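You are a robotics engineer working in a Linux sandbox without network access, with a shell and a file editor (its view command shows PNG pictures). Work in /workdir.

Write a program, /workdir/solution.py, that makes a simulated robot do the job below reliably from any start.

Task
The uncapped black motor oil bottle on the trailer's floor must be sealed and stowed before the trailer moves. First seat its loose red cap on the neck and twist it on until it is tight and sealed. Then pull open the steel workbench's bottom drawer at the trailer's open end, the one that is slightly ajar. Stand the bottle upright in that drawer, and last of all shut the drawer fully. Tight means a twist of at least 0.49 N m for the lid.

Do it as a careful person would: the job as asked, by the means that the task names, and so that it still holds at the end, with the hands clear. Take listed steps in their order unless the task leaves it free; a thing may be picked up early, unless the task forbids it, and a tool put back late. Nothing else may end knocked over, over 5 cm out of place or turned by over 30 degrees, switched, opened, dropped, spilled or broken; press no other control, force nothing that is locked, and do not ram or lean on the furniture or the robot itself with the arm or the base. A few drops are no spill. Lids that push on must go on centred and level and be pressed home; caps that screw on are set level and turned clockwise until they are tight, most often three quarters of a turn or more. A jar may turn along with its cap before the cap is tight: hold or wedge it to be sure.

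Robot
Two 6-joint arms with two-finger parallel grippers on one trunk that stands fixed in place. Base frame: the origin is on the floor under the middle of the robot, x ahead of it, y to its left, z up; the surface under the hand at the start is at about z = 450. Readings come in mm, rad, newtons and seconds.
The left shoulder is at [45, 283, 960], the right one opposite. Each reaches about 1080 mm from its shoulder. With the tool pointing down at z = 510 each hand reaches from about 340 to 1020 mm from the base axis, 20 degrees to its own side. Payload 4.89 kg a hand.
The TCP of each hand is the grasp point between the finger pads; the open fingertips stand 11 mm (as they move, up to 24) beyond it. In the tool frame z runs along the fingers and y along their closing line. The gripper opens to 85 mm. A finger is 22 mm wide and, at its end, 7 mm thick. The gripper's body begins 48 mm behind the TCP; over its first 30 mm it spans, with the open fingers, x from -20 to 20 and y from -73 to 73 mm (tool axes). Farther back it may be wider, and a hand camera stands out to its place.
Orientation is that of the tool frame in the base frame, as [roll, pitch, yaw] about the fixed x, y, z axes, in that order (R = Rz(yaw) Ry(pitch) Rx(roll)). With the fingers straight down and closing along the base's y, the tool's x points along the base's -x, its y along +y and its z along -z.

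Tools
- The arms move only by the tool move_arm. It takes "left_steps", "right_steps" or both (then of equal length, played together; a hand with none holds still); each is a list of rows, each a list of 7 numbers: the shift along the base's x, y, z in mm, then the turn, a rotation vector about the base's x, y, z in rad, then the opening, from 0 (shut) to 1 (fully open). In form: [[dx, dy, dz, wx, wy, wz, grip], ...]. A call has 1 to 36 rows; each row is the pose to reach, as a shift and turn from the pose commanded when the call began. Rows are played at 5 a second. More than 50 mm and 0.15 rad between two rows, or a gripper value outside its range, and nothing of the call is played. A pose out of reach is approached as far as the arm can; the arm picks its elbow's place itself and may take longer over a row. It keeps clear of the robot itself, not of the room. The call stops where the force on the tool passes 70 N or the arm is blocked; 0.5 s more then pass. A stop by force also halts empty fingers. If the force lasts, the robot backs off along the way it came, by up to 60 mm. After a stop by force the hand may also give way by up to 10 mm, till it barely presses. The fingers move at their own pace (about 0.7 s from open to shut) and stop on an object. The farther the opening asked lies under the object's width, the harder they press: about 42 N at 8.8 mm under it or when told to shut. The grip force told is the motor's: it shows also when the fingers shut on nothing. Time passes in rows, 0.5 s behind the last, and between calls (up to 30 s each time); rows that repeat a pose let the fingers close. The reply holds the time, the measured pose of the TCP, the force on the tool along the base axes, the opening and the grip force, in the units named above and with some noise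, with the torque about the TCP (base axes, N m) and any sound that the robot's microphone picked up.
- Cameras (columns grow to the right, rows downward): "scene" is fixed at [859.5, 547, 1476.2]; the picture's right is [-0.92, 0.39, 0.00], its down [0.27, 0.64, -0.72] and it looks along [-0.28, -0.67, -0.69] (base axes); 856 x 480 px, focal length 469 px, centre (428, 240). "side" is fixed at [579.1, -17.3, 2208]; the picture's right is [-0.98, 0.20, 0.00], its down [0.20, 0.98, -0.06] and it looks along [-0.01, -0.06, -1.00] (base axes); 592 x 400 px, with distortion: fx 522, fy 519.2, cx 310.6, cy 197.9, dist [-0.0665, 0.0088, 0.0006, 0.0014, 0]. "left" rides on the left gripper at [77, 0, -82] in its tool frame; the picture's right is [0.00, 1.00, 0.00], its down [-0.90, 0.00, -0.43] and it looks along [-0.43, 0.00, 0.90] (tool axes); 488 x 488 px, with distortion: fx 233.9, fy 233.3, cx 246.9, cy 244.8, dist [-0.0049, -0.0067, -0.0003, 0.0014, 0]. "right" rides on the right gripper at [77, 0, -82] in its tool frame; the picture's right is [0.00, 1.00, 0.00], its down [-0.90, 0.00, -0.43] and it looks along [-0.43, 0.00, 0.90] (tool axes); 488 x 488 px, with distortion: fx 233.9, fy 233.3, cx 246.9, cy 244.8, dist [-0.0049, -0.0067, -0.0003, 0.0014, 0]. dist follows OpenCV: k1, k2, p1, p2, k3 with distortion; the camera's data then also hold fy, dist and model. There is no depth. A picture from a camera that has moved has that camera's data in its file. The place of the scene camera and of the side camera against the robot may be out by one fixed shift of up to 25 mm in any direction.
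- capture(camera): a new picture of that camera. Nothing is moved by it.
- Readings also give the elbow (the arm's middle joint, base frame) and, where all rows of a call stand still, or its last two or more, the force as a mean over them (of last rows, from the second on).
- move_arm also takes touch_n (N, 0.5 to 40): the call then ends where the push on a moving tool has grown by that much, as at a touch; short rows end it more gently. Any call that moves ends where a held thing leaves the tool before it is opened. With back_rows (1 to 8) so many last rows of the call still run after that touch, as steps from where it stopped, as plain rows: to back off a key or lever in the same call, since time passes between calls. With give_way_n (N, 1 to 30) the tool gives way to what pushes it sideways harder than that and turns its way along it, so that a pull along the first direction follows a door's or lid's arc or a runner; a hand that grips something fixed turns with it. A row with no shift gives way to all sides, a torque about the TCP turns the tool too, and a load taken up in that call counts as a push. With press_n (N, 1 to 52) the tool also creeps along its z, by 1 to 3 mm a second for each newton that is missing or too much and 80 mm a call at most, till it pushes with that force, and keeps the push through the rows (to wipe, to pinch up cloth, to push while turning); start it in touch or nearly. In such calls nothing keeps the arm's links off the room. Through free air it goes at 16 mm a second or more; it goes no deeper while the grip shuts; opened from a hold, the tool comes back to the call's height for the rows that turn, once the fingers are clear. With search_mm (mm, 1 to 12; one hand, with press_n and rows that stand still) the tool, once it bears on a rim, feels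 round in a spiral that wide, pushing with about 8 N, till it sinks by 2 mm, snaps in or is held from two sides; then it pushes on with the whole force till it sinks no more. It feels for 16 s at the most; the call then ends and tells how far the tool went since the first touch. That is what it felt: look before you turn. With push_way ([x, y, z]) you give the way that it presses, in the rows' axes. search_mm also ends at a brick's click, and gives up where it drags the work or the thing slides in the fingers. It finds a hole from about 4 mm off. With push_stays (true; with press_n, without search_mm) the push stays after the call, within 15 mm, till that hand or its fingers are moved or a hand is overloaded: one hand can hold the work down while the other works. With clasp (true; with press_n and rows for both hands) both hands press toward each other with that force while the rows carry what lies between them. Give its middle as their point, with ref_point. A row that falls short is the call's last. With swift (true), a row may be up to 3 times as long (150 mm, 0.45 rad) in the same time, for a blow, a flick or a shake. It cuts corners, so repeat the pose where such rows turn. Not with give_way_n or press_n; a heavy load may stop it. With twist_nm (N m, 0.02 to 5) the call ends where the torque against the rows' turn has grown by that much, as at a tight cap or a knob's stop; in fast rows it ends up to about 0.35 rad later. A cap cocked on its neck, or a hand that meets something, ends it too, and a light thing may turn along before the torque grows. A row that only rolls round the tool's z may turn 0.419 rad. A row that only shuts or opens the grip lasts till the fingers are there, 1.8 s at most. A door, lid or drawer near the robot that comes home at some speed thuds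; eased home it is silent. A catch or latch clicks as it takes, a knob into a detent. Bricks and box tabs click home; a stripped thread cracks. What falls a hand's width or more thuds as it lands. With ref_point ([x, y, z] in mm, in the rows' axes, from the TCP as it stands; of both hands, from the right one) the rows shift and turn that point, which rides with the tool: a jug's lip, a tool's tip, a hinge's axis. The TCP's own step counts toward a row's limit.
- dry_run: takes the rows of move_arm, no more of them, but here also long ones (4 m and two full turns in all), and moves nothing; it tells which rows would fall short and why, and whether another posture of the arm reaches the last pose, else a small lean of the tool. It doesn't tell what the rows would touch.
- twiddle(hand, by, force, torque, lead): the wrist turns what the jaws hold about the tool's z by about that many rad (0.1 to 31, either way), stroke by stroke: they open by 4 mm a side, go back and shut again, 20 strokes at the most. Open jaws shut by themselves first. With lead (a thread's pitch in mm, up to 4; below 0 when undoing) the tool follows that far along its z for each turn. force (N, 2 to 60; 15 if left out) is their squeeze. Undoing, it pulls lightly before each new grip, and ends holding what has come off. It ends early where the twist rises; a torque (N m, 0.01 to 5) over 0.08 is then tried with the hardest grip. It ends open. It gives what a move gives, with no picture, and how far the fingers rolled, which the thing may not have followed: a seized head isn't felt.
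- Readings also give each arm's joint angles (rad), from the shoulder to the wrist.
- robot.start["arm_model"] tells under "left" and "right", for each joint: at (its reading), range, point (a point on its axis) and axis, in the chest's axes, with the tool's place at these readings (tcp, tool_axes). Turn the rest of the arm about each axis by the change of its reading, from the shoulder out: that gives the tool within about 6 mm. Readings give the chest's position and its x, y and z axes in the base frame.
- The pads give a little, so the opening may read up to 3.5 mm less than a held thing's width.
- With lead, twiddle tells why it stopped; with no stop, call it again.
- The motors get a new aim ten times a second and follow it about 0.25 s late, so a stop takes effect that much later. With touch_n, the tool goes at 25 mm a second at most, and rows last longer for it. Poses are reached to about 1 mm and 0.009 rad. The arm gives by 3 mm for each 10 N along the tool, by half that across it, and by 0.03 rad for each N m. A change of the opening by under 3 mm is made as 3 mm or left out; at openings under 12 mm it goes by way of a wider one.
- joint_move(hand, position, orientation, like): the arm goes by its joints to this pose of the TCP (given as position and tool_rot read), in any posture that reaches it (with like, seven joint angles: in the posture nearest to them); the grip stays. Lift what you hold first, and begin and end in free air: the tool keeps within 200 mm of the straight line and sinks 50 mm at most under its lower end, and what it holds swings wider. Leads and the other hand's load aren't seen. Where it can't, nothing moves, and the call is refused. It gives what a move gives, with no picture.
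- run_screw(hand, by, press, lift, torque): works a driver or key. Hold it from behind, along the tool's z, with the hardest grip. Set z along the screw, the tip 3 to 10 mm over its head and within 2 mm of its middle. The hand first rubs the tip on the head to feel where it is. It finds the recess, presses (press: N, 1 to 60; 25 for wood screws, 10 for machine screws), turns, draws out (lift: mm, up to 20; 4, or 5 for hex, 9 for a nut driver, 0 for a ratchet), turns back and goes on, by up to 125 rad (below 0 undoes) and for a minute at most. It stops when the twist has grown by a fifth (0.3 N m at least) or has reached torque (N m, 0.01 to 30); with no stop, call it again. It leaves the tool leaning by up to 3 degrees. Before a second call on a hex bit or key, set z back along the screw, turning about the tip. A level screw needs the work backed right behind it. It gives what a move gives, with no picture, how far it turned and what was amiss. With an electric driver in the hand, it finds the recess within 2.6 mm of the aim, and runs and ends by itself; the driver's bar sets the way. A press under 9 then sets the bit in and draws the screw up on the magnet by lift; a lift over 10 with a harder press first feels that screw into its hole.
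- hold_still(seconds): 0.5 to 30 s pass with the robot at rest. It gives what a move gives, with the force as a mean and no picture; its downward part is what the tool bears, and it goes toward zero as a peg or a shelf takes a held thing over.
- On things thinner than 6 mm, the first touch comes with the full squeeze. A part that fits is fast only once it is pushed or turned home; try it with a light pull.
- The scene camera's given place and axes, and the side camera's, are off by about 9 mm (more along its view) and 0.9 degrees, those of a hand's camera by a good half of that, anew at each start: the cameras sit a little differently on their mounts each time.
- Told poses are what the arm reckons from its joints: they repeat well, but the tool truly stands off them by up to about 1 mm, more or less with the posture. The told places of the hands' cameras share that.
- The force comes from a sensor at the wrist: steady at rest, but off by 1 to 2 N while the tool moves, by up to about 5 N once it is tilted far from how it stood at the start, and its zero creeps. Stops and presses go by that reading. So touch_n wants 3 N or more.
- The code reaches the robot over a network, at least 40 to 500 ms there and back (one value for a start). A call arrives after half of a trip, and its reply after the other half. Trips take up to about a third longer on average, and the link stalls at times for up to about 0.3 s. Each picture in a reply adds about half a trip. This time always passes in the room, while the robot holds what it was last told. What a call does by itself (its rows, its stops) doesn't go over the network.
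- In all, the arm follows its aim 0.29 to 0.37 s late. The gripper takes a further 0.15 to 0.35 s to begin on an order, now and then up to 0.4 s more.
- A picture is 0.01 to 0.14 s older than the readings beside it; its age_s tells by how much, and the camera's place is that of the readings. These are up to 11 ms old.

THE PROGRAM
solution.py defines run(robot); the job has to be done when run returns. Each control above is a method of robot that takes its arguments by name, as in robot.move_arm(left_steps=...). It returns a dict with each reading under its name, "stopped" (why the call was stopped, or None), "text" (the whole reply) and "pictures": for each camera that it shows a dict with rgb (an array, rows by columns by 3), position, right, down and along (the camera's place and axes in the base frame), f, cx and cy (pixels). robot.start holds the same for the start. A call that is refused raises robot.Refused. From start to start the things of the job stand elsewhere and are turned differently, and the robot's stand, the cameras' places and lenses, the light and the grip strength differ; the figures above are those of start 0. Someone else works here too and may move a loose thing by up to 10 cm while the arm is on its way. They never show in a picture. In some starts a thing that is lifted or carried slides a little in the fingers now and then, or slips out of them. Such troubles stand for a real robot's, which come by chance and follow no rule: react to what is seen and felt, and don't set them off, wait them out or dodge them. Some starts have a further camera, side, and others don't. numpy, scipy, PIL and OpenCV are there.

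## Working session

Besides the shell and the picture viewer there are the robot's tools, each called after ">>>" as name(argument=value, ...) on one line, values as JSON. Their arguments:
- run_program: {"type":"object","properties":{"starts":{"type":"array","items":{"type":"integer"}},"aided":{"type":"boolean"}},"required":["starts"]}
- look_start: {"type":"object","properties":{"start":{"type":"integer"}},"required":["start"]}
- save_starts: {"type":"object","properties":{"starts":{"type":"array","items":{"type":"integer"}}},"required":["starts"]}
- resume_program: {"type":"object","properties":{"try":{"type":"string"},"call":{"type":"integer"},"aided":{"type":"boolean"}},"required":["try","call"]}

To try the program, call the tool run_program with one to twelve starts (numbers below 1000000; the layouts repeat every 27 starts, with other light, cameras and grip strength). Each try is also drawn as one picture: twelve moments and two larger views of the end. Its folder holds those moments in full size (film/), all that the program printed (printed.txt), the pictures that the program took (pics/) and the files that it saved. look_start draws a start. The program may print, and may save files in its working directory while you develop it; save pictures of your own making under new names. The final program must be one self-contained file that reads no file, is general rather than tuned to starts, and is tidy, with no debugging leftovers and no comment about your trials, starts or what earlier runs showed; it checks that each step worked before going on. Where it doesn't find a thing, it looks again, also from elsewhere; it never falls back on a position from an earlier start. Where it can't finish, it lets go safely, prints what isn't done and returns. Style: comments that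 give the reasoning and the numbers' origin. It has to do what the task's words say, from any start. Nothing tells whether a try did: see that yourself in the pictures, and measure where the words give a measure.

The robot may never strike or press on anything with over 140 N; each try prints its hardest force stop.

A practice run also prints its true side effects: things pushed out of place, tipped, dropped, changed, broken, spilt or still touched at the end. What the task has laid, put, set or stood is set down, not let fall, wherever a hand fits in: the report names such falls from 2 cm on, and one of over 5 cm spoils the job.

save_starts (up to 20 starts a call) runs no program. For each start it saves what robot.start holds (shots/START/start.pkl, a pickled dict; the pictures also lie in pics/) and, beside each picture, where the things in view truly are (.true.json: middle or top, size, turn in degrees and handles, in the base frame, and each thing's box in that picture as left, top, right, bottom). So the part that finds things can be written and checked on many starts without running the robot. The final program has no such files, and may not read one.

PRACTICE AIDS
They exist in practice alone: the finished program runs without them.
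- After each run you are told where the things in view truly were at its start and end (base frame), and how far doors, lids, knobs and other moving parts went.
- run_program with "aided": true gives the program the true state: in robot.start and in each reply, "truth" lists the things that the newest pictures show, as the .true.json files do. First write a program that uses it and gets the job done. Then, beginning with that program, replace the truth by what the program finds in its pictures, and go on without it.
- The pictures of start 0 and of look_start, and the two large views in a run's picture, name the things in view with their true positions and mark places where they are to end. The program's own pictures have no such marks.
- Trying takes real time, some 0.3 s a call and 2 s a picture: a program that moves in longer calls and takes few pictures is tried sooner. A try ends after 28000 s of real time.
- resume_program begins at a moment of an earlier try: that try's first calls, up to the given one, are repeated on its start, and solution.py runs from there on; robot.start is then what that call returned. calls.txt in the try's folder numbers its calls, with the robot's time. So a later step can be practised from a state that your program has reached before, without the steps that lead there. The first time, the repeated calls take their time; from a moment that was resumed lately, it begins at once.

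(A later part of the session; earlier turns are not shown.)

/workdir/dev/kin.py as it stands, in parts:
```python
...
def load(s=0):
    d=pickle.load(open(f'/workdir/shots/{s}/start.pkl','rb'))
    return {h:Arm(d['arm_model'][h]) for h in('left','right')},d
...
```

```bash
cd /workdir/dev && cat > base.py <<'E'
import numpy as np, pickle
from scipy.spatial.transform import Rotation as Rot
np.set_printoptions(precision=2,suppress=True,linewidth=200)
def tool(az,down,roll=0):
    a,d=np.radians([az,down])
    z=np.array([np.cos(a)*np.cos(d),np.sin(a)*np.cos(d),-np.sin(d)])
    x=np.array([np.cos(a)*np.sin(d),np.sin(a)*np.sin(d),np.cos(d)])
    return np.c_[x,np.cross(z,x),z]@Rot.from_euler('z',roll,degrees=True).as_matrix()
class X:
    def __init__(s,robot):
        s.r=robot; s.last=robot.start; s.grip={'left':1.,'right':1.}; s.pics=[]
    def pose(s,h):
        return np.array(s.last[h+'_position']),Rot.from_euler('xyz',s.last[h+'_tool_rot']).as_matrix()
    def show(s,h,tag=''):
        l=s.last
        print(tag,h,'t',l['time_s'],'p',l[h+'_position'],'F',l[h+'_ft_force'],'T',l[h+'_ft_torque'],'o',l[h+'_opening'],l[h+'_grasp_force'],'q',l[h+'_joint angles'],'stop',l['stopped'],list(l.get('pictures',{})))
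    def go(s,h,p=None,R=None,g=None,step=40,turn=0.13,hold=0,**kw):
        p0,R0=s.pose(h)
        p=p0 if p is None else np.array(p,float); R=R0 if R is None else R
        if g is not None: s.grip[h]=g
        w=Rot.from_matrix(R@R0.T).as_rotvec()
        n=int(max(1,np.ceil(np.linalg.norm(p-p0)/step),np.ceil(np.linalg.norm(w)/turn)))
        k=int(np.ceil((n+hold)/36))
        for c in range(k):
            m=int(np.ceil(n/k))
            rows=[[*map(float,(p-p0)*(i+1)/m/k),*map(float,w*(i+1)/m/k),s.grip[h]] for i in range(m)]
            if c==k-1: rows+=[rows[-1]]*hold
            s.last=s.r.move_arm(**{h+'_steps':rows},**kw)
            if s.last['stopped']: break
        s.show(h,'go')
        return s.last
    def pic(s,cam,tag=''):
        r=s.r.capture(camera=cam)
        p=dict(r['pictures'][cam]); p['tag']=tag; p['cam']=cam
        for h in('left','right'):
            p[h+'_pose']=s.pose(h); p[h+'_opening']=s.last[h+'_opening']
        p['truth']=r.get('truth')
        s.pics.append(p)
        pickle.dump(s.pics,open('mypics.pkl','wb'))
        return r
    def truth(s,name):
        return [t for t in s.r.start['truth'] if t['name']==name][0]
E
cat > e1.py <<'E'
def run(robot):
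    x=X(robot)
    print(type(robot.start['truth']), robot.start['truth'])
    b=np.array(x.truth('motor oil bottle')['centre'])
    x.go('right',[560,-200,1000],tool(-90,50,0)); print(x.last['text']); r=x.pic('right'); print(r['text'], list(r))
    x.go('right',[560,-280,900],tool(-90,40,0)); x.pic('right')
    x.go('right',[560,-280,840],tool(-90,15,0)); x.pic('right')
    x.go('right',[520,-280,800],tool(-90,20,0)); x.pic('right')
    x.go('right',[450,-250,1000],tool(-90,50,0))
    x.go('right',[420,-300,1050],tool(180,90))
    x.go('left',[b[0]+40,b[1],800],tool(180,90)); x.pic('left')
    x.go('left',[b[0]+40,b[1],710],tool(180,90)); x.pic('left')
    x.go('left',[b[0]-20,b[1],710],tool(180,90)); x.pic('left')
    x.go('left',[480,250,710],tool(180,90))
    x.go('left',[480,250,520],tool(180,90)); x.pic('left')
    x.go('left',[480,250,800],tool(180,90))
    x.go('left',[480,330,1000],tool(180,90))
    x.go('right',[450,-100,900],tool(180,90))
    x.go('right',[450,-100,900],tool(47,60,180))
    x.go('right',[b[0]-70,b[1]-75,700],tool(47,30,180)); x.pic('right')
    x.go('right',[b[0]-70,b[1]-75,640],tool(47,25,180)); x.pic('right')
E
cat base.py e1.py > ../solution.py
```

```text
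(no output)
```

>>> run_program(starts=[0], aided=true)

```text
start 0: the program ran to its end; ended at 33 s after 27 calls; force stops 0; side effects: none; picture: runs/003_start0/film.png
truly, at the start (base frame, mm): motor oil bottle middle [631.0, 198.0, 561.0], turned -43.0 degrees; steel workbench near bottom drawer middle [713.0, -532.0, 696.0], slid to 40.0 (shut 0.0, open 320.0); tie-down strap middle [375.0, -479.0, 975.0]; plywood board middle [830.0, 592.0, 880.0], turned -80.0 degrees
truly, at the end (base frame, mm): motor oil bottle middle [631.0, 198.0, 561.0], turned -43.0 degrees; steel workbench near bottom drawer middle [713.0, -532.0, 696.0], slid to 40.0 (shut 0.0, open 320.0); lid middle [500.0, 250.0, 461.0], turned -90.0 degrees
truly, parts that move: steel workbench near bottom drawer slides from 0 (shut) to 320 (open) mm: 40 at the start, 40 to 40 on the way, 40 at the end; steel workbench near third drawer slides from 0 (shut) to 320 (open) mm: 0 at the start, 0 to 0 on the way, 0 at the end; steel workbench near second drawer slides from 0 (shut) to 320 (open) mm: 0 at the start, 0 to 0 on the way, 0 at the end; steel workbench near fourth drawer slides from 0 (shut) to 320 (open) mm: 0 at the start, 0 to 0 on the way, 0 at the end
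24] o 85.2 0.1 q [0.351, 0.452, 0.0, 1.808, 1.876, 2.375, -1.052] stop None []
go right t 6.5 p [560.7, -279.5, 840.1] F [3.8, 5.0, -1.7] T [-0.42, 0.15, -0.59] o 85.2 0.1 q [0.428, 0.74, 0.0, 1.653, 1.41, 2.649, -0.531] stop None []
go right t 7.7 p [519.9, -280.6, 799.4] F [3.3, 4.7, -1.8] T [-0.45, 0.17, -0.48] o 85.2 0.1 q [0.443, 0.728, 0.0, 1.796, 1.646, 2.585, -0.618] stop None []
go right t 9.7 p [449.6, -250.6, 1000.4] F [1.0, 3.2, -1.3] T [-0.44, 0.12, -0.14] o 85.2 0.1 q [0.426, 0.093, 0.0, 1.908, 1.663, 2.189, -1.03] stop None []
go right t 12.6 p [427.1, -286.2, 1037.8] F [0.0, 0.9, -0.2] T [-0.14, 0.01, -0.01] o 85.2 0.1 q [0.093, -0.173, 0.0, 1.977, 1.682, 1.716, -0.264] stop stopped in row 12 (right hand): the arm was blocked; the commanded pose is now the measured one []
go left t 14.4 p [670.6, 197.9, 800.0] F [-0.3, -0.2, 0.2] T [0.03, -0.04, 0.02] o 85.2 0.1 q [0.141, 0.618, 0.0, 1.691, 2.307, 1.571, 0.14] stop None []
go left t 15.8 p [671.6, 197.8, 710.3] F [-0.6, -0.2, 0.2] T [0.04, -0.07, 0.02] o 85.2 0.1 q [0.141, 0.777, 0.0, 1.709, 2.484, 1.571, 0.14] stop None []
go left t 17.0 p [610.5, 197.9, 709.4] F [-0.1, 0.1, 0.1] T [0.0, 0.0, 0.01] o 85.2 0.1 q [0.155, 0.698, 0.0, 1.894, 2.594, 1.571, 0.155] stop None []
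go left t 18.6 p [480.5, 250.6, 710.4] F [-0.1, -0.2, -0.5] T [0.04, -0.01, 0.01] o 85.2 0.1 q [0.082, 0.532, 0.0, 2.307, 2.845, 1.569, 0.089] stop None []
go left t 20.3 p [479.8, 249.9, 520.2] F [-0.5, -0.1, 0.4] T [0.01, -0.07, 0.01] o 85.2 0.0 q [0.082, 1.105, 0.0, 2.157, 3.262, 1.567, 0.082] stop None []
go left t 22.5 p [480.3, 250.2, 799.7] F [-0.2, -0.4, -0.7] T [0.05, -0.03, -0.01] o 85.2 0.1 q [0.086, 0.278, 0.0, 2.278, 2.557, 1.573, 0.084] stop None []
go left t 24.6 p [479.4, 329.9, 1000.0] F [0.0, 0.0, -0.4] T [0.0, 0.0, -0.01] o 85.2 0.0 q [-0.106, -0.14, 0.0, 2.072, 1.932, 1.571, -0.106] stop None []
go right t 26.6 p [449.8, -100.0, 899.7] F [0.0, -0.4, 0.3] T [0.05, 0.0, -0.01] o 85.2 0.0 q [0.417, 0.173, 0.0, 2.047, 2.22, 1.567, 0.415] stop None []
go right t 28.9 p [450.0, -100.3, 900.2] F [0.9, -1.1, -0.4] T [0.17, 0.09, 0.1] o 85.2 0.1 q [0.29, 0.098, 0.0, 2.417, 2.976, 1.318, -0.468] stop None []
go right t 31.3 p [561.0, 122.9, 700.3] F [1.5, -3.1, 0.5] T [0.15, 0.12, 0.39] o 85.2 0.2 q [0.571, 1.182, 0.0, 1.787, 4.002, 1.354, -0.126] stop None []
go right t 32.5 p [560.9, 123.4, 639.5] F [1.6, -2.5, 0.3] T [0.13, 0.09, 0.33] o 85.2 0.1 q [0.567, 1.377, 0.0, 1.658, 4.156, 1.342, -0.113] stop None []
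```

```bash
cd /workdir/runs/003_start0; ls -R . | head -60; head -c 5000 printed.txt; cat calls.txt | cut -c1-200; python3 - <<'E'
from PIL import Image
import glob
fs=sorted(glob.glob('pics/*.png'))
fs=[f for f in fs if '000_' not in f]
print(fs)
M=Image.new('RGB',(488*4,488*3))
for i,f in enumerate(fs[:12]): M.paste(Image.open(f),(488*(i%4),488*(i//4)))
M.save('/tmp/m.png')
E
```

```text
.:
calls.txt
film
film.png
mypics.pkl
pics
printed.txt
solution.py

./film:
00_0s.png
01_6s.png
02_6s.png
03_13s.png
04_13s.png
05_19s.png
06_19s.png
07_25s.png
08_25s.png
09_31s.png
10_31s.png
11_33s.png

./pics:
000_left.json
000_left.png
000_right.json
000_right.png
000_scene.json
000_scene.png
000_side.json
000_side.png
002_right.json
002_right.png
004_right.json
004_right.png
007_right.json
007_right.png
009_right.json
009_right.png
014_left.json
014_left.png
016_left.json
016_left.png
018_left.json
018_left.png
022_left.json
022_left.png
030_right.json
030_right.png
032_right.json
032_right.png
<class 'list'> [{'name': 'motor oil bottle', 'centre': [631.0, 198.0, 561.0], 'size': [117.0, 58.0, 223.0], 'yaw': -43.0, 'tilt': 0, 'foot_top_z': [450.0, 673.0]}, {'name': 'steel workbench near bottom drawer', 'centre': [713.0, -532.0, 696.0], 'handles': [[713.0, -364.0, 835.0]], 'moves': 'slides', 'axis': [0.0, 1.0, 0.0], 'now': 40.0, 'shut_open': [0.0, 320.0]}, {'name': 'tie-down strap', 'centre': [375.0, -479.0, 975.0], 'corners': [[450.0, -553.0, 1405.0], [364.0, -396.0, 485.0], [364.0, -396.0, 485.0], [383.0, -551.0, 1403.0]], 'top_z': 1405.0}, {'name': 'plywood board', 'centre': [830.0, 592.0, 880.0], 'size': [100.0, 840.0, 860.0], 'yaw': -80.0, 'tilt': 0, 'foot_top_z': [450.0, 1310.0]}]
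go right t 3.3 p [559.6, -200.2, 999.9] F [1.0, 3.3, -0.3] T [-0.37, 0.12, -0.13] o 85.2 0.0 q [0.428, 0.365, 0.0, 1.569, 1.588, 2.194, -1.031] stop None []
time_s: 3.3
left_position: [645.1, 220.7, 1036.8]
left_tool_rot: [3.141, 0.0, 3.14]
left_ft_force: [-0.3, -0.2, 0.0]
left_ft_torque: [0.03, -0.03, 0.0]
left_opening: 85.2
left_grasp_force: 0.1
left_joint angles: [0.11, 0.291, 0.0, 1.508, 1.798, 1.571, 0.108]
left_elbow: [180.0, 400.0, 1367.0]
right_position: [559.6, -200.2, 999.9]
right_tool_rot: [3.133, -0.7, -1.567]
right_ft_force: [1.0, 3.3, -0.3]
right_ft_torque: [-0.37, 0.12, -0.13]
right_opening: 85.2
right_grasp_force: 0.0
right_joint angles: [0.428, 0.365, 0.0, 1.569, 1.588, 2.194, -1.031]
right_elbow: [195.0, -350.9, 1356.9]
right joints allow a turn about the tool's z of: [4.014, -1.92]
chest position: [0.1, 0.1, 960.0]
chest axes: [[1.0, 0.0, 0.0], [0.0, 1.0, 0.0001], [0.0, -0.0001, 1.0]]
taken ['stopped', 'text', 'taken', 'truth', 'pictures']
go right t 4.9 p [560.3, -279.7, 900.2] F [1.9, 4.2, -0.9] T [-0.45, 0.21, -0.24] o 85.2 0.1 q [0.351, 0.452, 0.0, 1.808, 1.876, 2.375, -1.052] stop None []
go right t 6.5 p [560.7, -279.5, 840.1] F [3.8, 5.0, -1.7] T [-0.42, 0.15, -0.59] o 85.2 0.1 q [0.428, 0.74, 0.0, 1.653, 1.41, 2.649, -0.531] stop None []
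go right t 7.7 p [519.9, -280.6, 799.4] F [3.3, 4.7, -1.8] T [-0.45, 0.17, -0.48] o 85.2 0.1 q [0.443, 0.728, 0.0, 1.796, 1.646, 2.585, -0.618] stop None []
go right t 9.7 p [449.6, -250.6, 1000.4] F [1.0, 3.2, -1.3] T [-0.44, 0.12, -0.14] o 85.2 0.1 q [0.426, 0.093, 0.0, 1.908, 1.663, 2.189, -1.03] stop None []
go right t 12.6 p [427.1, -286.2, 1037.8] F [0.0, 0.9, -0.2] T [-0.14, 0.01, -0.01] o 85.2 0.1 q [0.093, -0.173, 0.0, 1.977, 1.682, 1.716, -0.264] stop stopped in row 12 (right hand): the arm was blocked; the commanded pose is now the measured one []
go left t 14.4 p [670.6, 197.9, 800.0] F [-0.3, -0.2, 0.2] T [0.03, -0.04, 0.02] o 85.2 0.1 q [0.141, 0.618, 0.0, 1.691, 2.307, 1.571, 0.14] stop None []
go left t 15.8 p [671.6, 197.8, 710.3] F [-0.6, -0.2, 0.2] T [0.04, -0.07, 0.02] o 85.2 0.1 q [0.141, 0.777, 0.0, 1.709, 2.484, 1.571, 0.14] stop None []
go left t 17.0 p [610.5, 197.9, 709.4] F [-0.1, 0.1, 0.1] T [0.0, 0.0, 0.01] o 85.2 0.1 q [0.155, 0.698, 0.0, 1.894, 2.594, 1.571, 0.155] stop None []
go left t 18.6 p [480.5, 250.6, 710.4] F [-0.1, -0.2, -0.5] T [0.04, -0.01, 0.01] o 85.2 0.1 q [0.082, 0.532, 0.0, 2.307, 2.845, 1.569, 0.089] stop None []
go left t 20.3 p [479.8, 249.9, 520.2] F [-0.5, -0.1, 0.4] T [0.01, -0.07, 0.01] o 85.2 0.0 q [0.082, 1.105, 0.0, 2.157, 3.262, 1.567, 0.082] stop None []
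go left t 22.5 p [480.3, 250.2, 799.7] F [-0.2, -0.4, -0.7] T [0.05, -0.03, -0.01] o 85.2 0.1 q [0.086, 0.278, 0.0, 2.278, 2.557, 1.573, 0.084] stop None []
go left t 24.6 p [479.4, 329.9, 1000.0] F [0.0, 0.0, -0.4] T [0.0, 0.0, -0.01] o 85.2 0.0 q [-0.106, -0.14, 0.0, 2.072, 1.932, 1.571, -0.106] stop None []
go right t 26.6 p [449.8, -100.0, 899.7] F [0.0, -0.4, 0.3] T [0.05, 0.0, -0.01] o 85.2 0.0 q [0.417, 0.173, 0.0, 2.047, 2.22, 1.567, 0.415] stop None []
go right t 28.9 p [450.0, -100.3, 900.2] F [0.9, -1.1, -0.4] T [0.17, 0.09, 0.1] o 85.2 0.1 q [0.29, 0.098, 0.0, 2.417, 2.976, 1.318, -0.468] stop None []
go right t 31.3 p [561.0, 122.9, 700.3] F [1.5, -3.1, 0.5] T [0.15, 0.12, 0.39] o 85.2 0.2 q [0.571, 1.182, 0.0, 1.787, 4.002, 1.354, -0.126] stop None []
go right t 32.5 p [560.9, 123.4, 639.5] F [1.6, -2.5, 0.3] T [0.13, 0.09, 0.33] o 85.2 0.1 q [0.567, 1.377, 0.0, 1.658, 4.156, 1.342, -0.113] stop None []
1 3.3 s move_arm
2 3.4 s capture
3 4.9 s move_arm
4 5.0 s capture
5 6.5 s move_arm
6 6.6 s capture
7 7.7 s move_arm
8 7.8 s capture
9 9.7 s move_arm
10 12.6 s move_arm
11 14.4 s move_arm
12 14.5 s capture
13 15.8 s move_arm
14 15.9 s capture
15 17.0 s move_arm
16 17.1 s capture
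17 18.6 s move_arm
18 20.3 s move_arm
19 20.4 s capture
20 22.5 s move_arm
21 24.6 s move_arm
22 26.6 s move_arm
23 28.9 s move_arm
24 31.3 s move_arm
25 31.4 s capture
26 32.5 s move_arm
27 32.6 s capture
['pics/002_right.png', 'pics/004_right.png', 'pics/007_right.png', 'pics/009_right.png', 'pics/014_left.png', 'pics/016_left.png', 'pics/018_left.png', 'pics/022_left.png', 'pics/030_right.png', 'pics/032_right.png']
```

View /tmp/m.png

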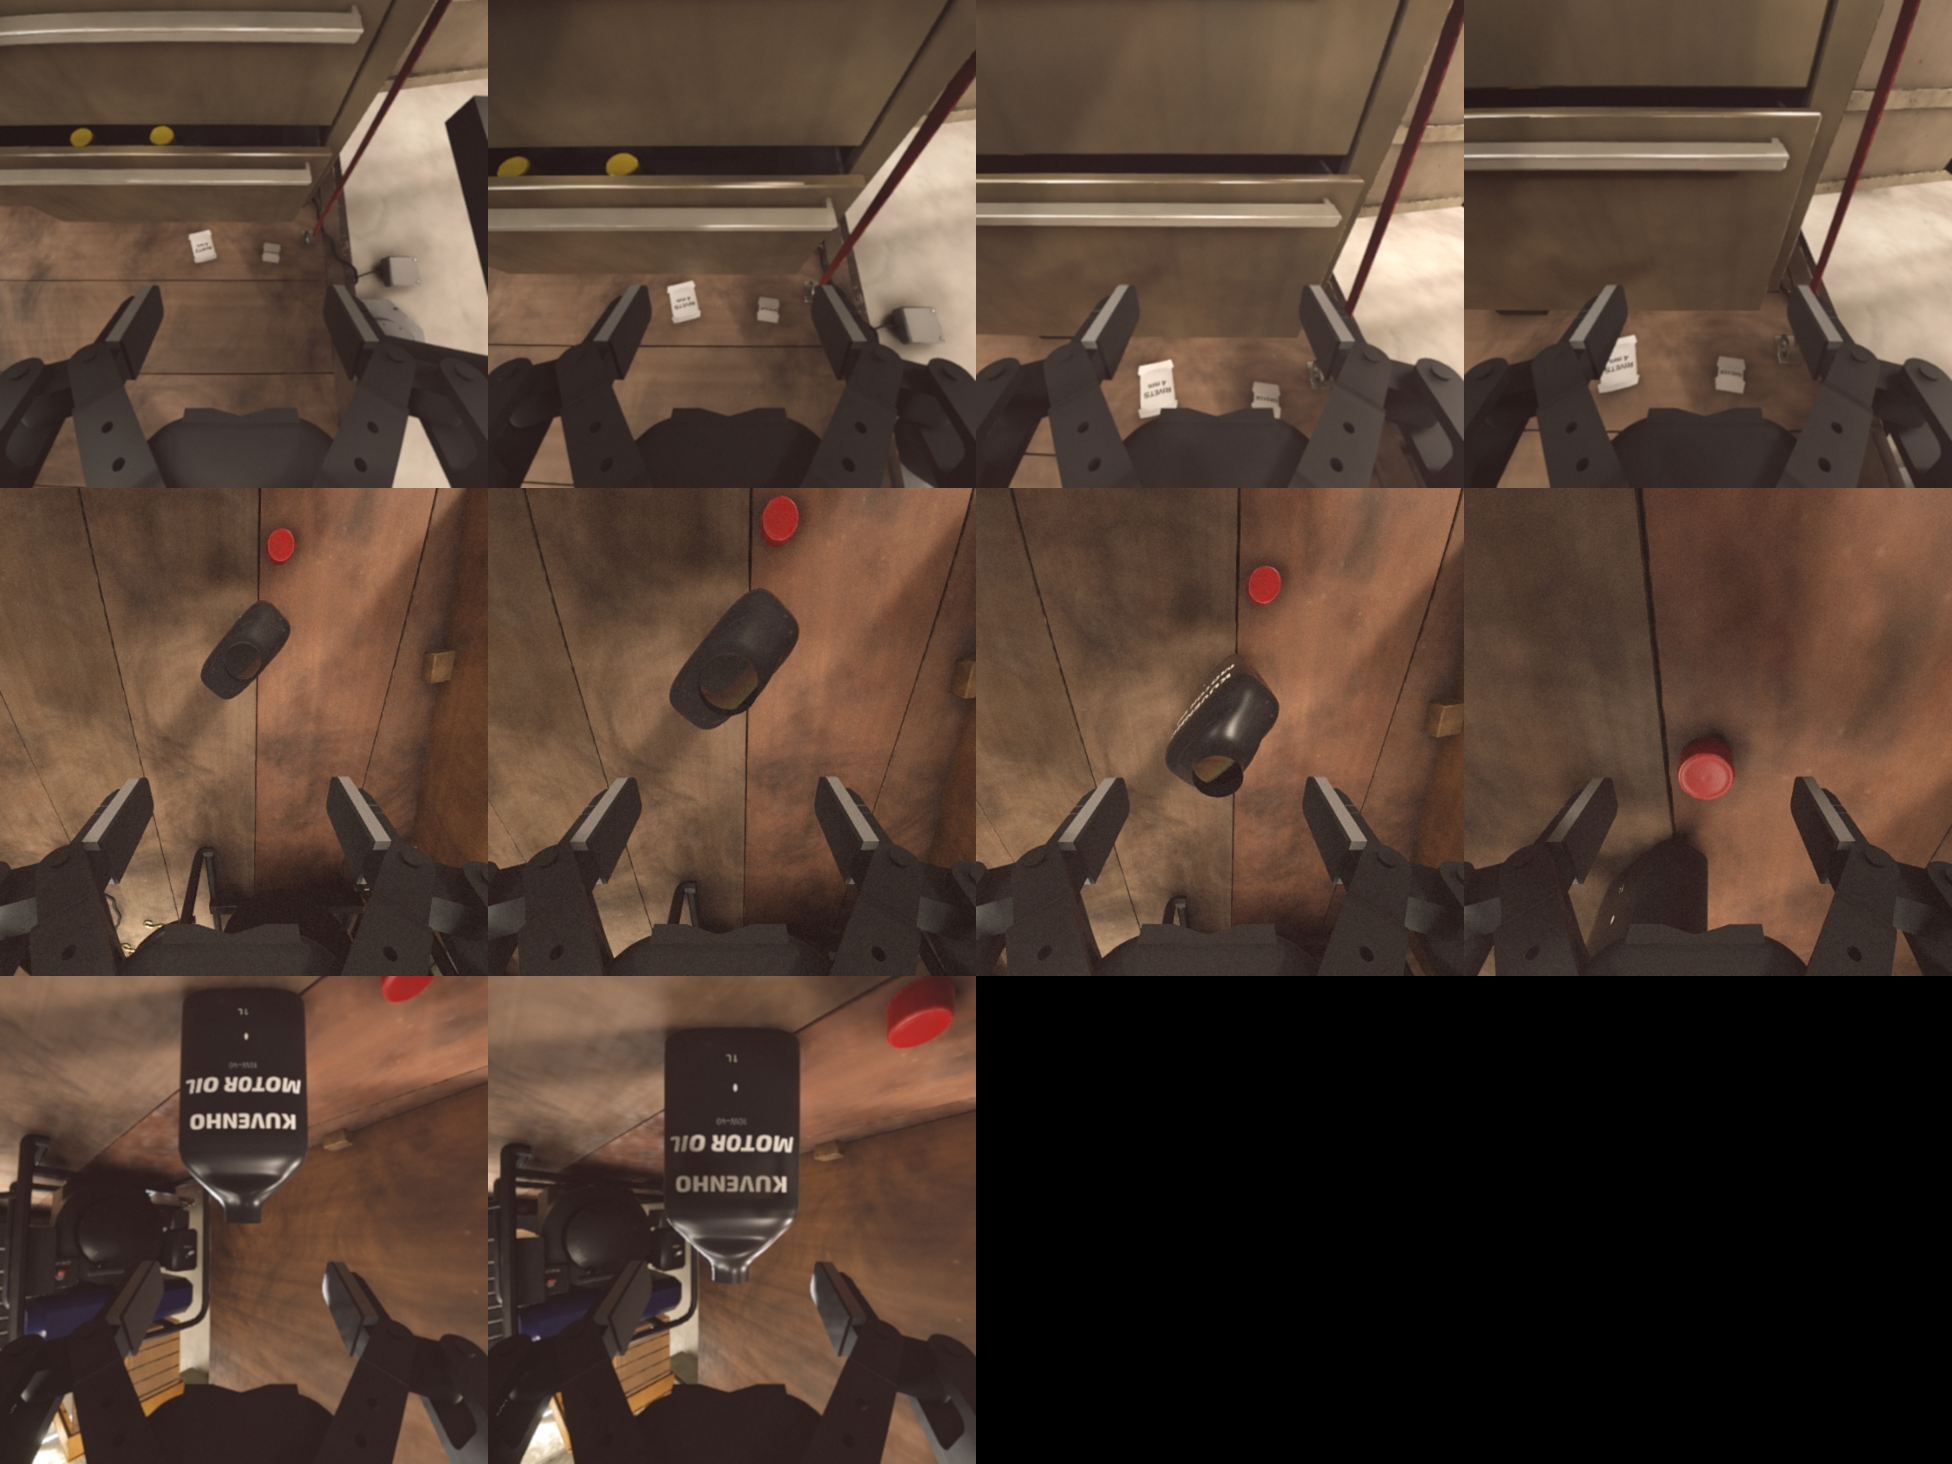

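View /workdir/runs/003_start0/film.png

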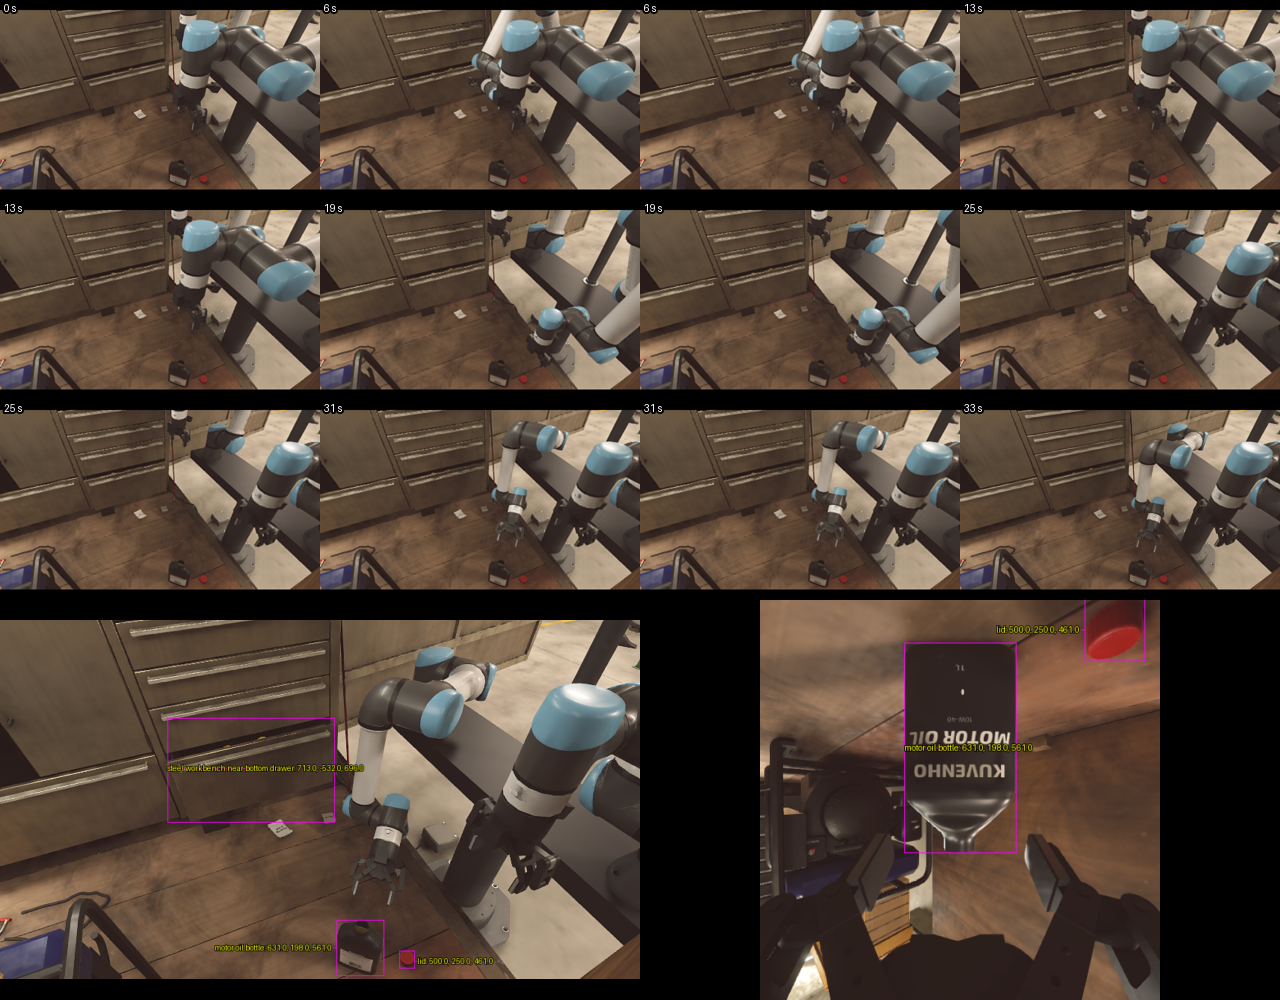

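```bash
cd /workdir/dev && cat > vis0.py <<'E'
import numpy as np, cv2, pickle
from scipy.optimize import least_squares
from scipy.spatial.transform import Rotation as Rot
np.set_printoptions(precision=2,suppress=True,linewidth=200)
class View:
    def __init__(s,p,fix=np.zeros(6)):
        s.p=p; s.rgb=p['rgb']
        R=np.c_[p['right'],p['down'],p['along']]; u,_,v=np.linalg.svd(R); s.R0=u@v
        s.c0=np.array(p['position'],float)
        s.K=np.array([[p['f'],0,p['cx']],[0,p.get('fy',p['f']),p['cy']],[0,0,1]]); s.dist=np.array(p.get('dist',np.zeros(5)),float)
        s.set(fix)
    def set(s,fix):
        s.c=s.c0+s.R0@fix[:3]; s.R=s.R0@Rot.from_rotvec(fix[3:]).as_matrix(); return s
    def norm(s,uv):
        return cv2.undistortPoints(np.array(uv,float).reshape(-1,1,2),s.K,s.dist).reshape(-1,2)
    def rays(s,uv):
        n=s.norm(uv); return np.c_[n,np.ones(len(n))]@s.R.T
    def proj(s,X):
        q=(np.array(X,float).reshape(-1,3)-s.c)@s.R
        return cv2.projectPoints(q,np.zeros(3),np.zeros(3),s.K,s.dist)[0].reshape(-1,2)
    def onz(s,uv,z):
        d=s.rays(uv); return s.c+d*((z-s.c[2])/d[:,2:])
def tri(vs,uvs):
    A=np.zeros((3,3));b=np.zeros(3)
    for v,uv in zip(vs,uvs):
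        d=v.rays(uv)[0]; d/=np.linalg.norm(d); M=np.eye(3)-np.outer(d,d); A+=M; b+=M@v.c
    X=np.linalg.solve(A,b)
    return X,[float(np.linalg.norm(v.proj(X)[0]-uv).round(1)) for v,uv in zip(vs,uvs)]
E
python3 - <<'E'
from PIL import Image
M=Image.new('RGB',(1800,1500))
for i,(f,b) in enumerate((('002',(250,110,400,235)),('004',(290,150,440,275)),('007',(300,140,450,265)),('009',(270,85,420,210)))):
    M.paste(Image.open(f'/workdir/runs/003_start0/pics/{f}_right.png').crop(b).resize((900,750),Image.BICUBIC),(900*(i%2),750*(i//2)))
M.save('/tmp/m.png')
E
```

```text
(no output)
```

View /tmp/m.png

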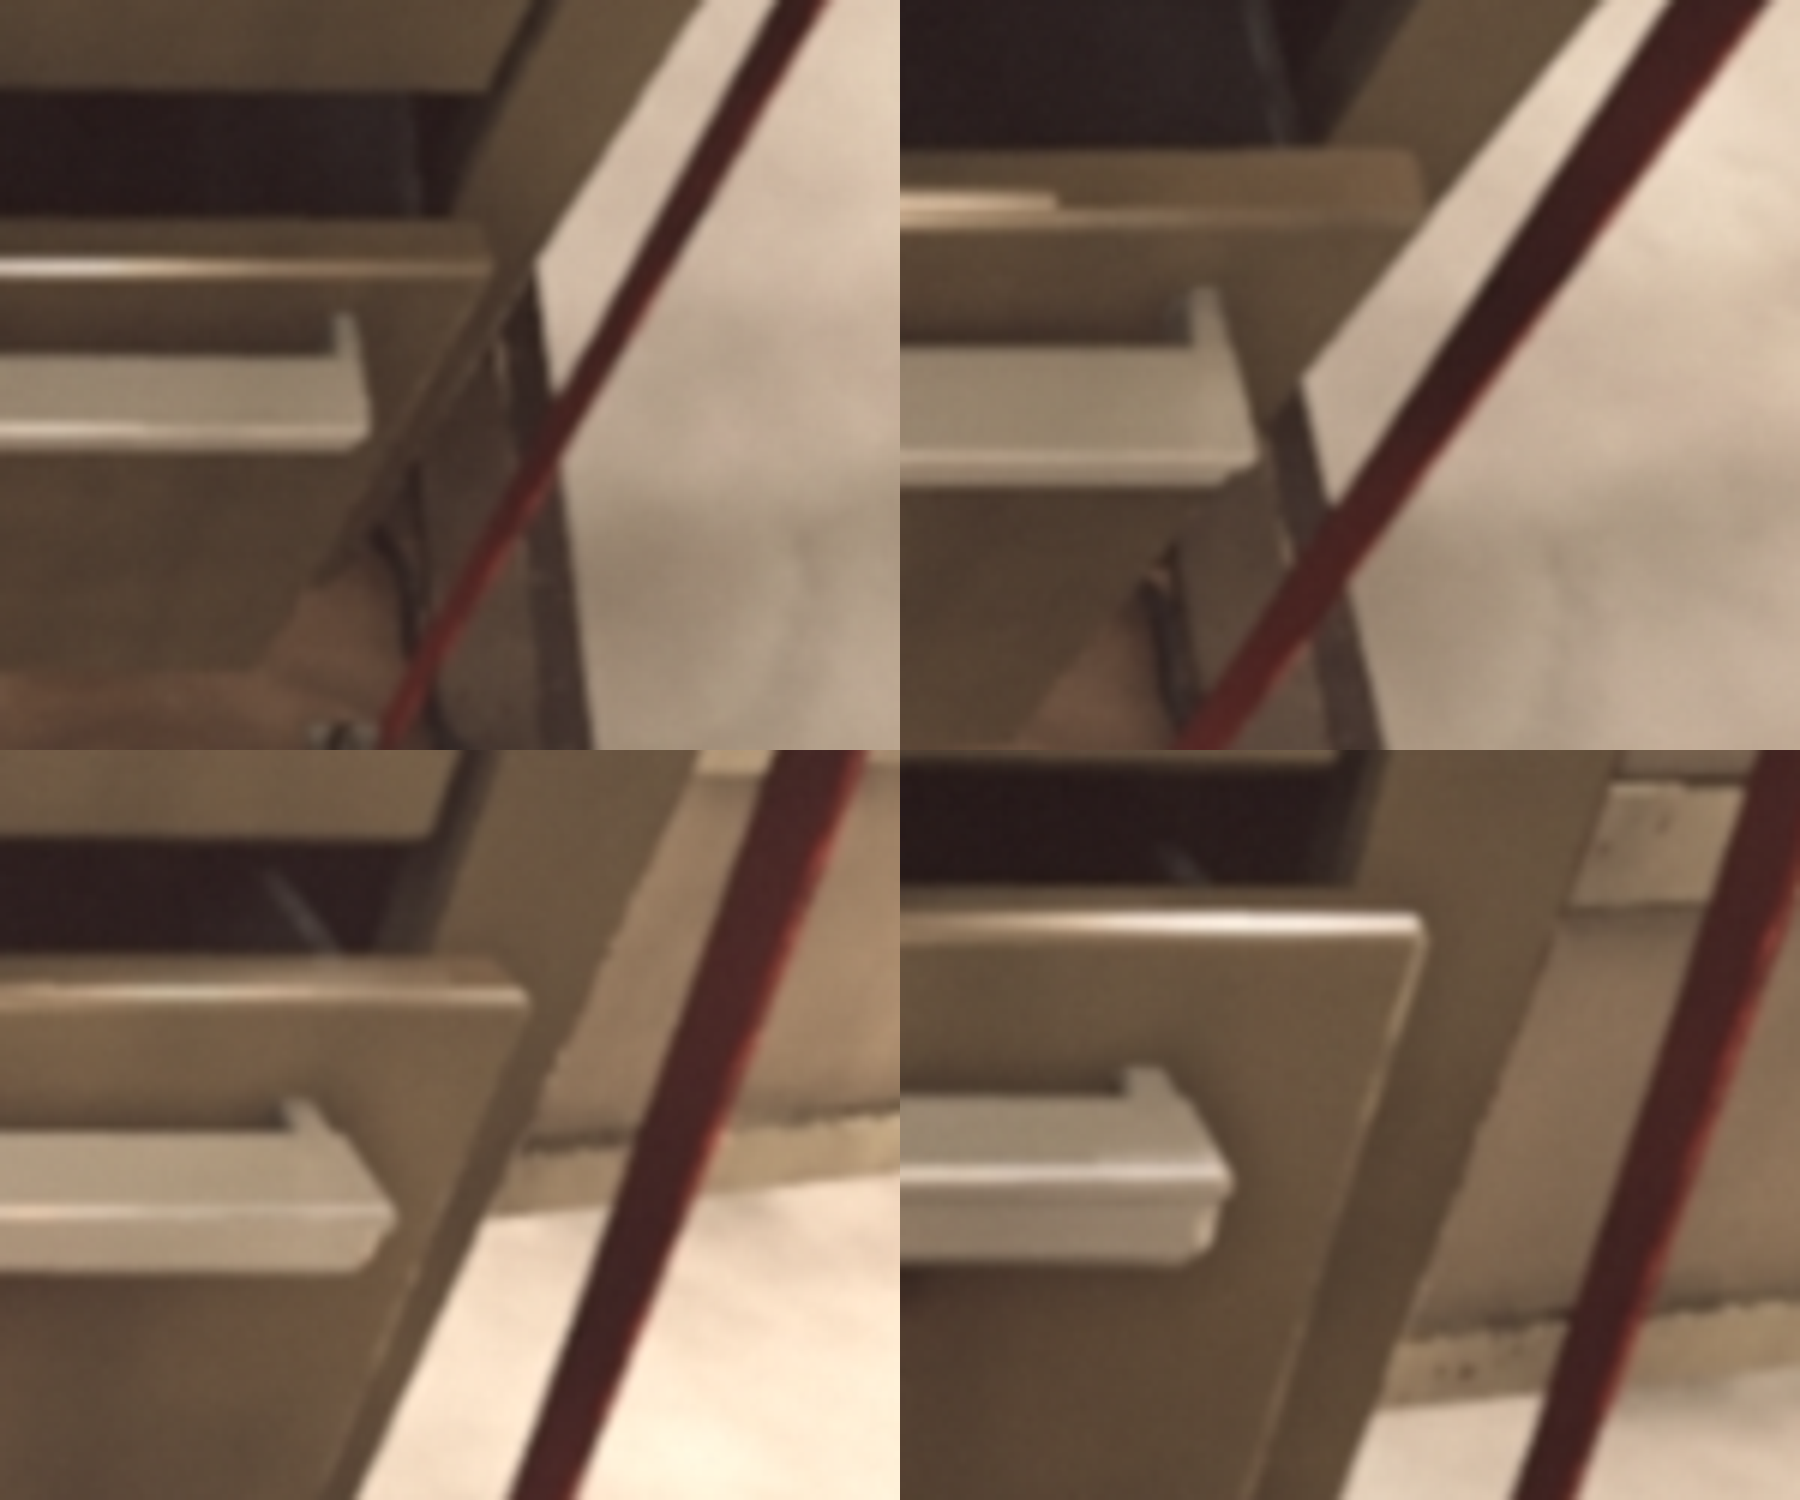

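```bash
cd /workdir/dev && cat > t1.py <<'E'
from vis0 import *
P=pickle.load(open('../runs/003_start0/mypics.pkl','rb'))
V=[View(p) for p in P[:4]]
org=[(250,110),(290,150),(300,140),(270,85)]; off=[(0,0),(900,0),(0,750),(900,750)]
def T(n,pts):
    uv=[np.array([(p[0]-o[0])/6+g[0]-.5,(p[1]-o[1])/6+g[1]-.5]) for p,o,g in zip(pts,off,org)]
    print(n,*tri(V,uv))
T('front top corner',[(492,266),(1425,215),(528,995),(1424,925)])
T('handle top front corner',[(370,430),(1260,460),(397,1215),(1233,1178)])
T('post root outer',[(353,315),(1215,288),(305,1100),(1160,1068)])
T('bar back inner',[(335,355),(1190,348),(288,1132),(1125,1097)])
T('lip bottom',[(350,450),(1225,484),(355,1272),(1190,1263)])
T('upper drawer lower corner',[(490,93),(1318,-10),(432,838),(1338,762)])
T('front top back corner',[(480,222),(1412,150),(497,958),(1390,885)])
E
python3 t1.py
```

```text
front top corner [ 450.91 -394.25  852.59] [0.2, 1.3, 1.1, 1.5]
handle top front corner [ 475.17 -362.8   839.14] [0.1, 0.6, 1.3, 1.3]
post root outer [ 476.44 -391.93  838.48] [0.2, 0.2, 1.1, 1.3]
bar back inner [ 482.21 -380.98  839.67] [0.4, 0.6, 1.6, 0.9]
lip bottom [ 476.98 -363.49  830.04] [0.2, 0.4, 1.4, 1.1]
upper drawer lower corner [ 453.36 -431.63  859.23] [2.7, 10.3, 2.8, 4.3]
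front top back corner [ 451.76 -404.21  853.76] [0.7, 0.3, 0.6, 1.4]
```

```bash
cd /workdir/dev && cat > e2.py <<'E'
def run(robot):
    x=X(robot)
    x.go('left',[520,260,1050],tool(180,90))
    x.go('right',[480,-150,1000],tool(180,90))
    R=tool(-90,15,90)
    x.go('right',[580,-200,900],R,g=0.45)
    c=np.array([600,-371,835.]); z=R[:,2]
    x.go('right',c-z*70,R,hold=2); x.pic('right')
    x.go('right',c-z*30,R)
    x.go('right',c-z*(-5),R,touch_n=4,step=5); print(x.last['text'])
    p,_=x.pose('right')
    x.go('right',p-z*4,R)
    x.go('right',g=0,hold=3); x.pic('right')
    for i in range(4):
        p,_=x.pose('right')
        x.go('right',p+[0,60,0],step=15)
    p,_=x.pose('right')
    x.go('right',p+[0,50,0],step=5,touch_n=15); print(x.last['text'])
    x.go('right',g=0.45,hold=2)
    p,_=x.pose('right')
    x.go('right',p-z*50)
    x.go('right',[600,-60,1000])
    x.go('right',[600,-100,1000],tool(-90,60,0),g=1); x.pic('right')
    x.go('right',[700,-200,930],tool(-90,60,0)); x.pic('right')
    x.go('right',[600,-200,930],tool(-90,60,180)); x.pic('right')
    x.pic('scene')
E
cat base.py e2.py > ../solution.py
```

```text
(no output)
```

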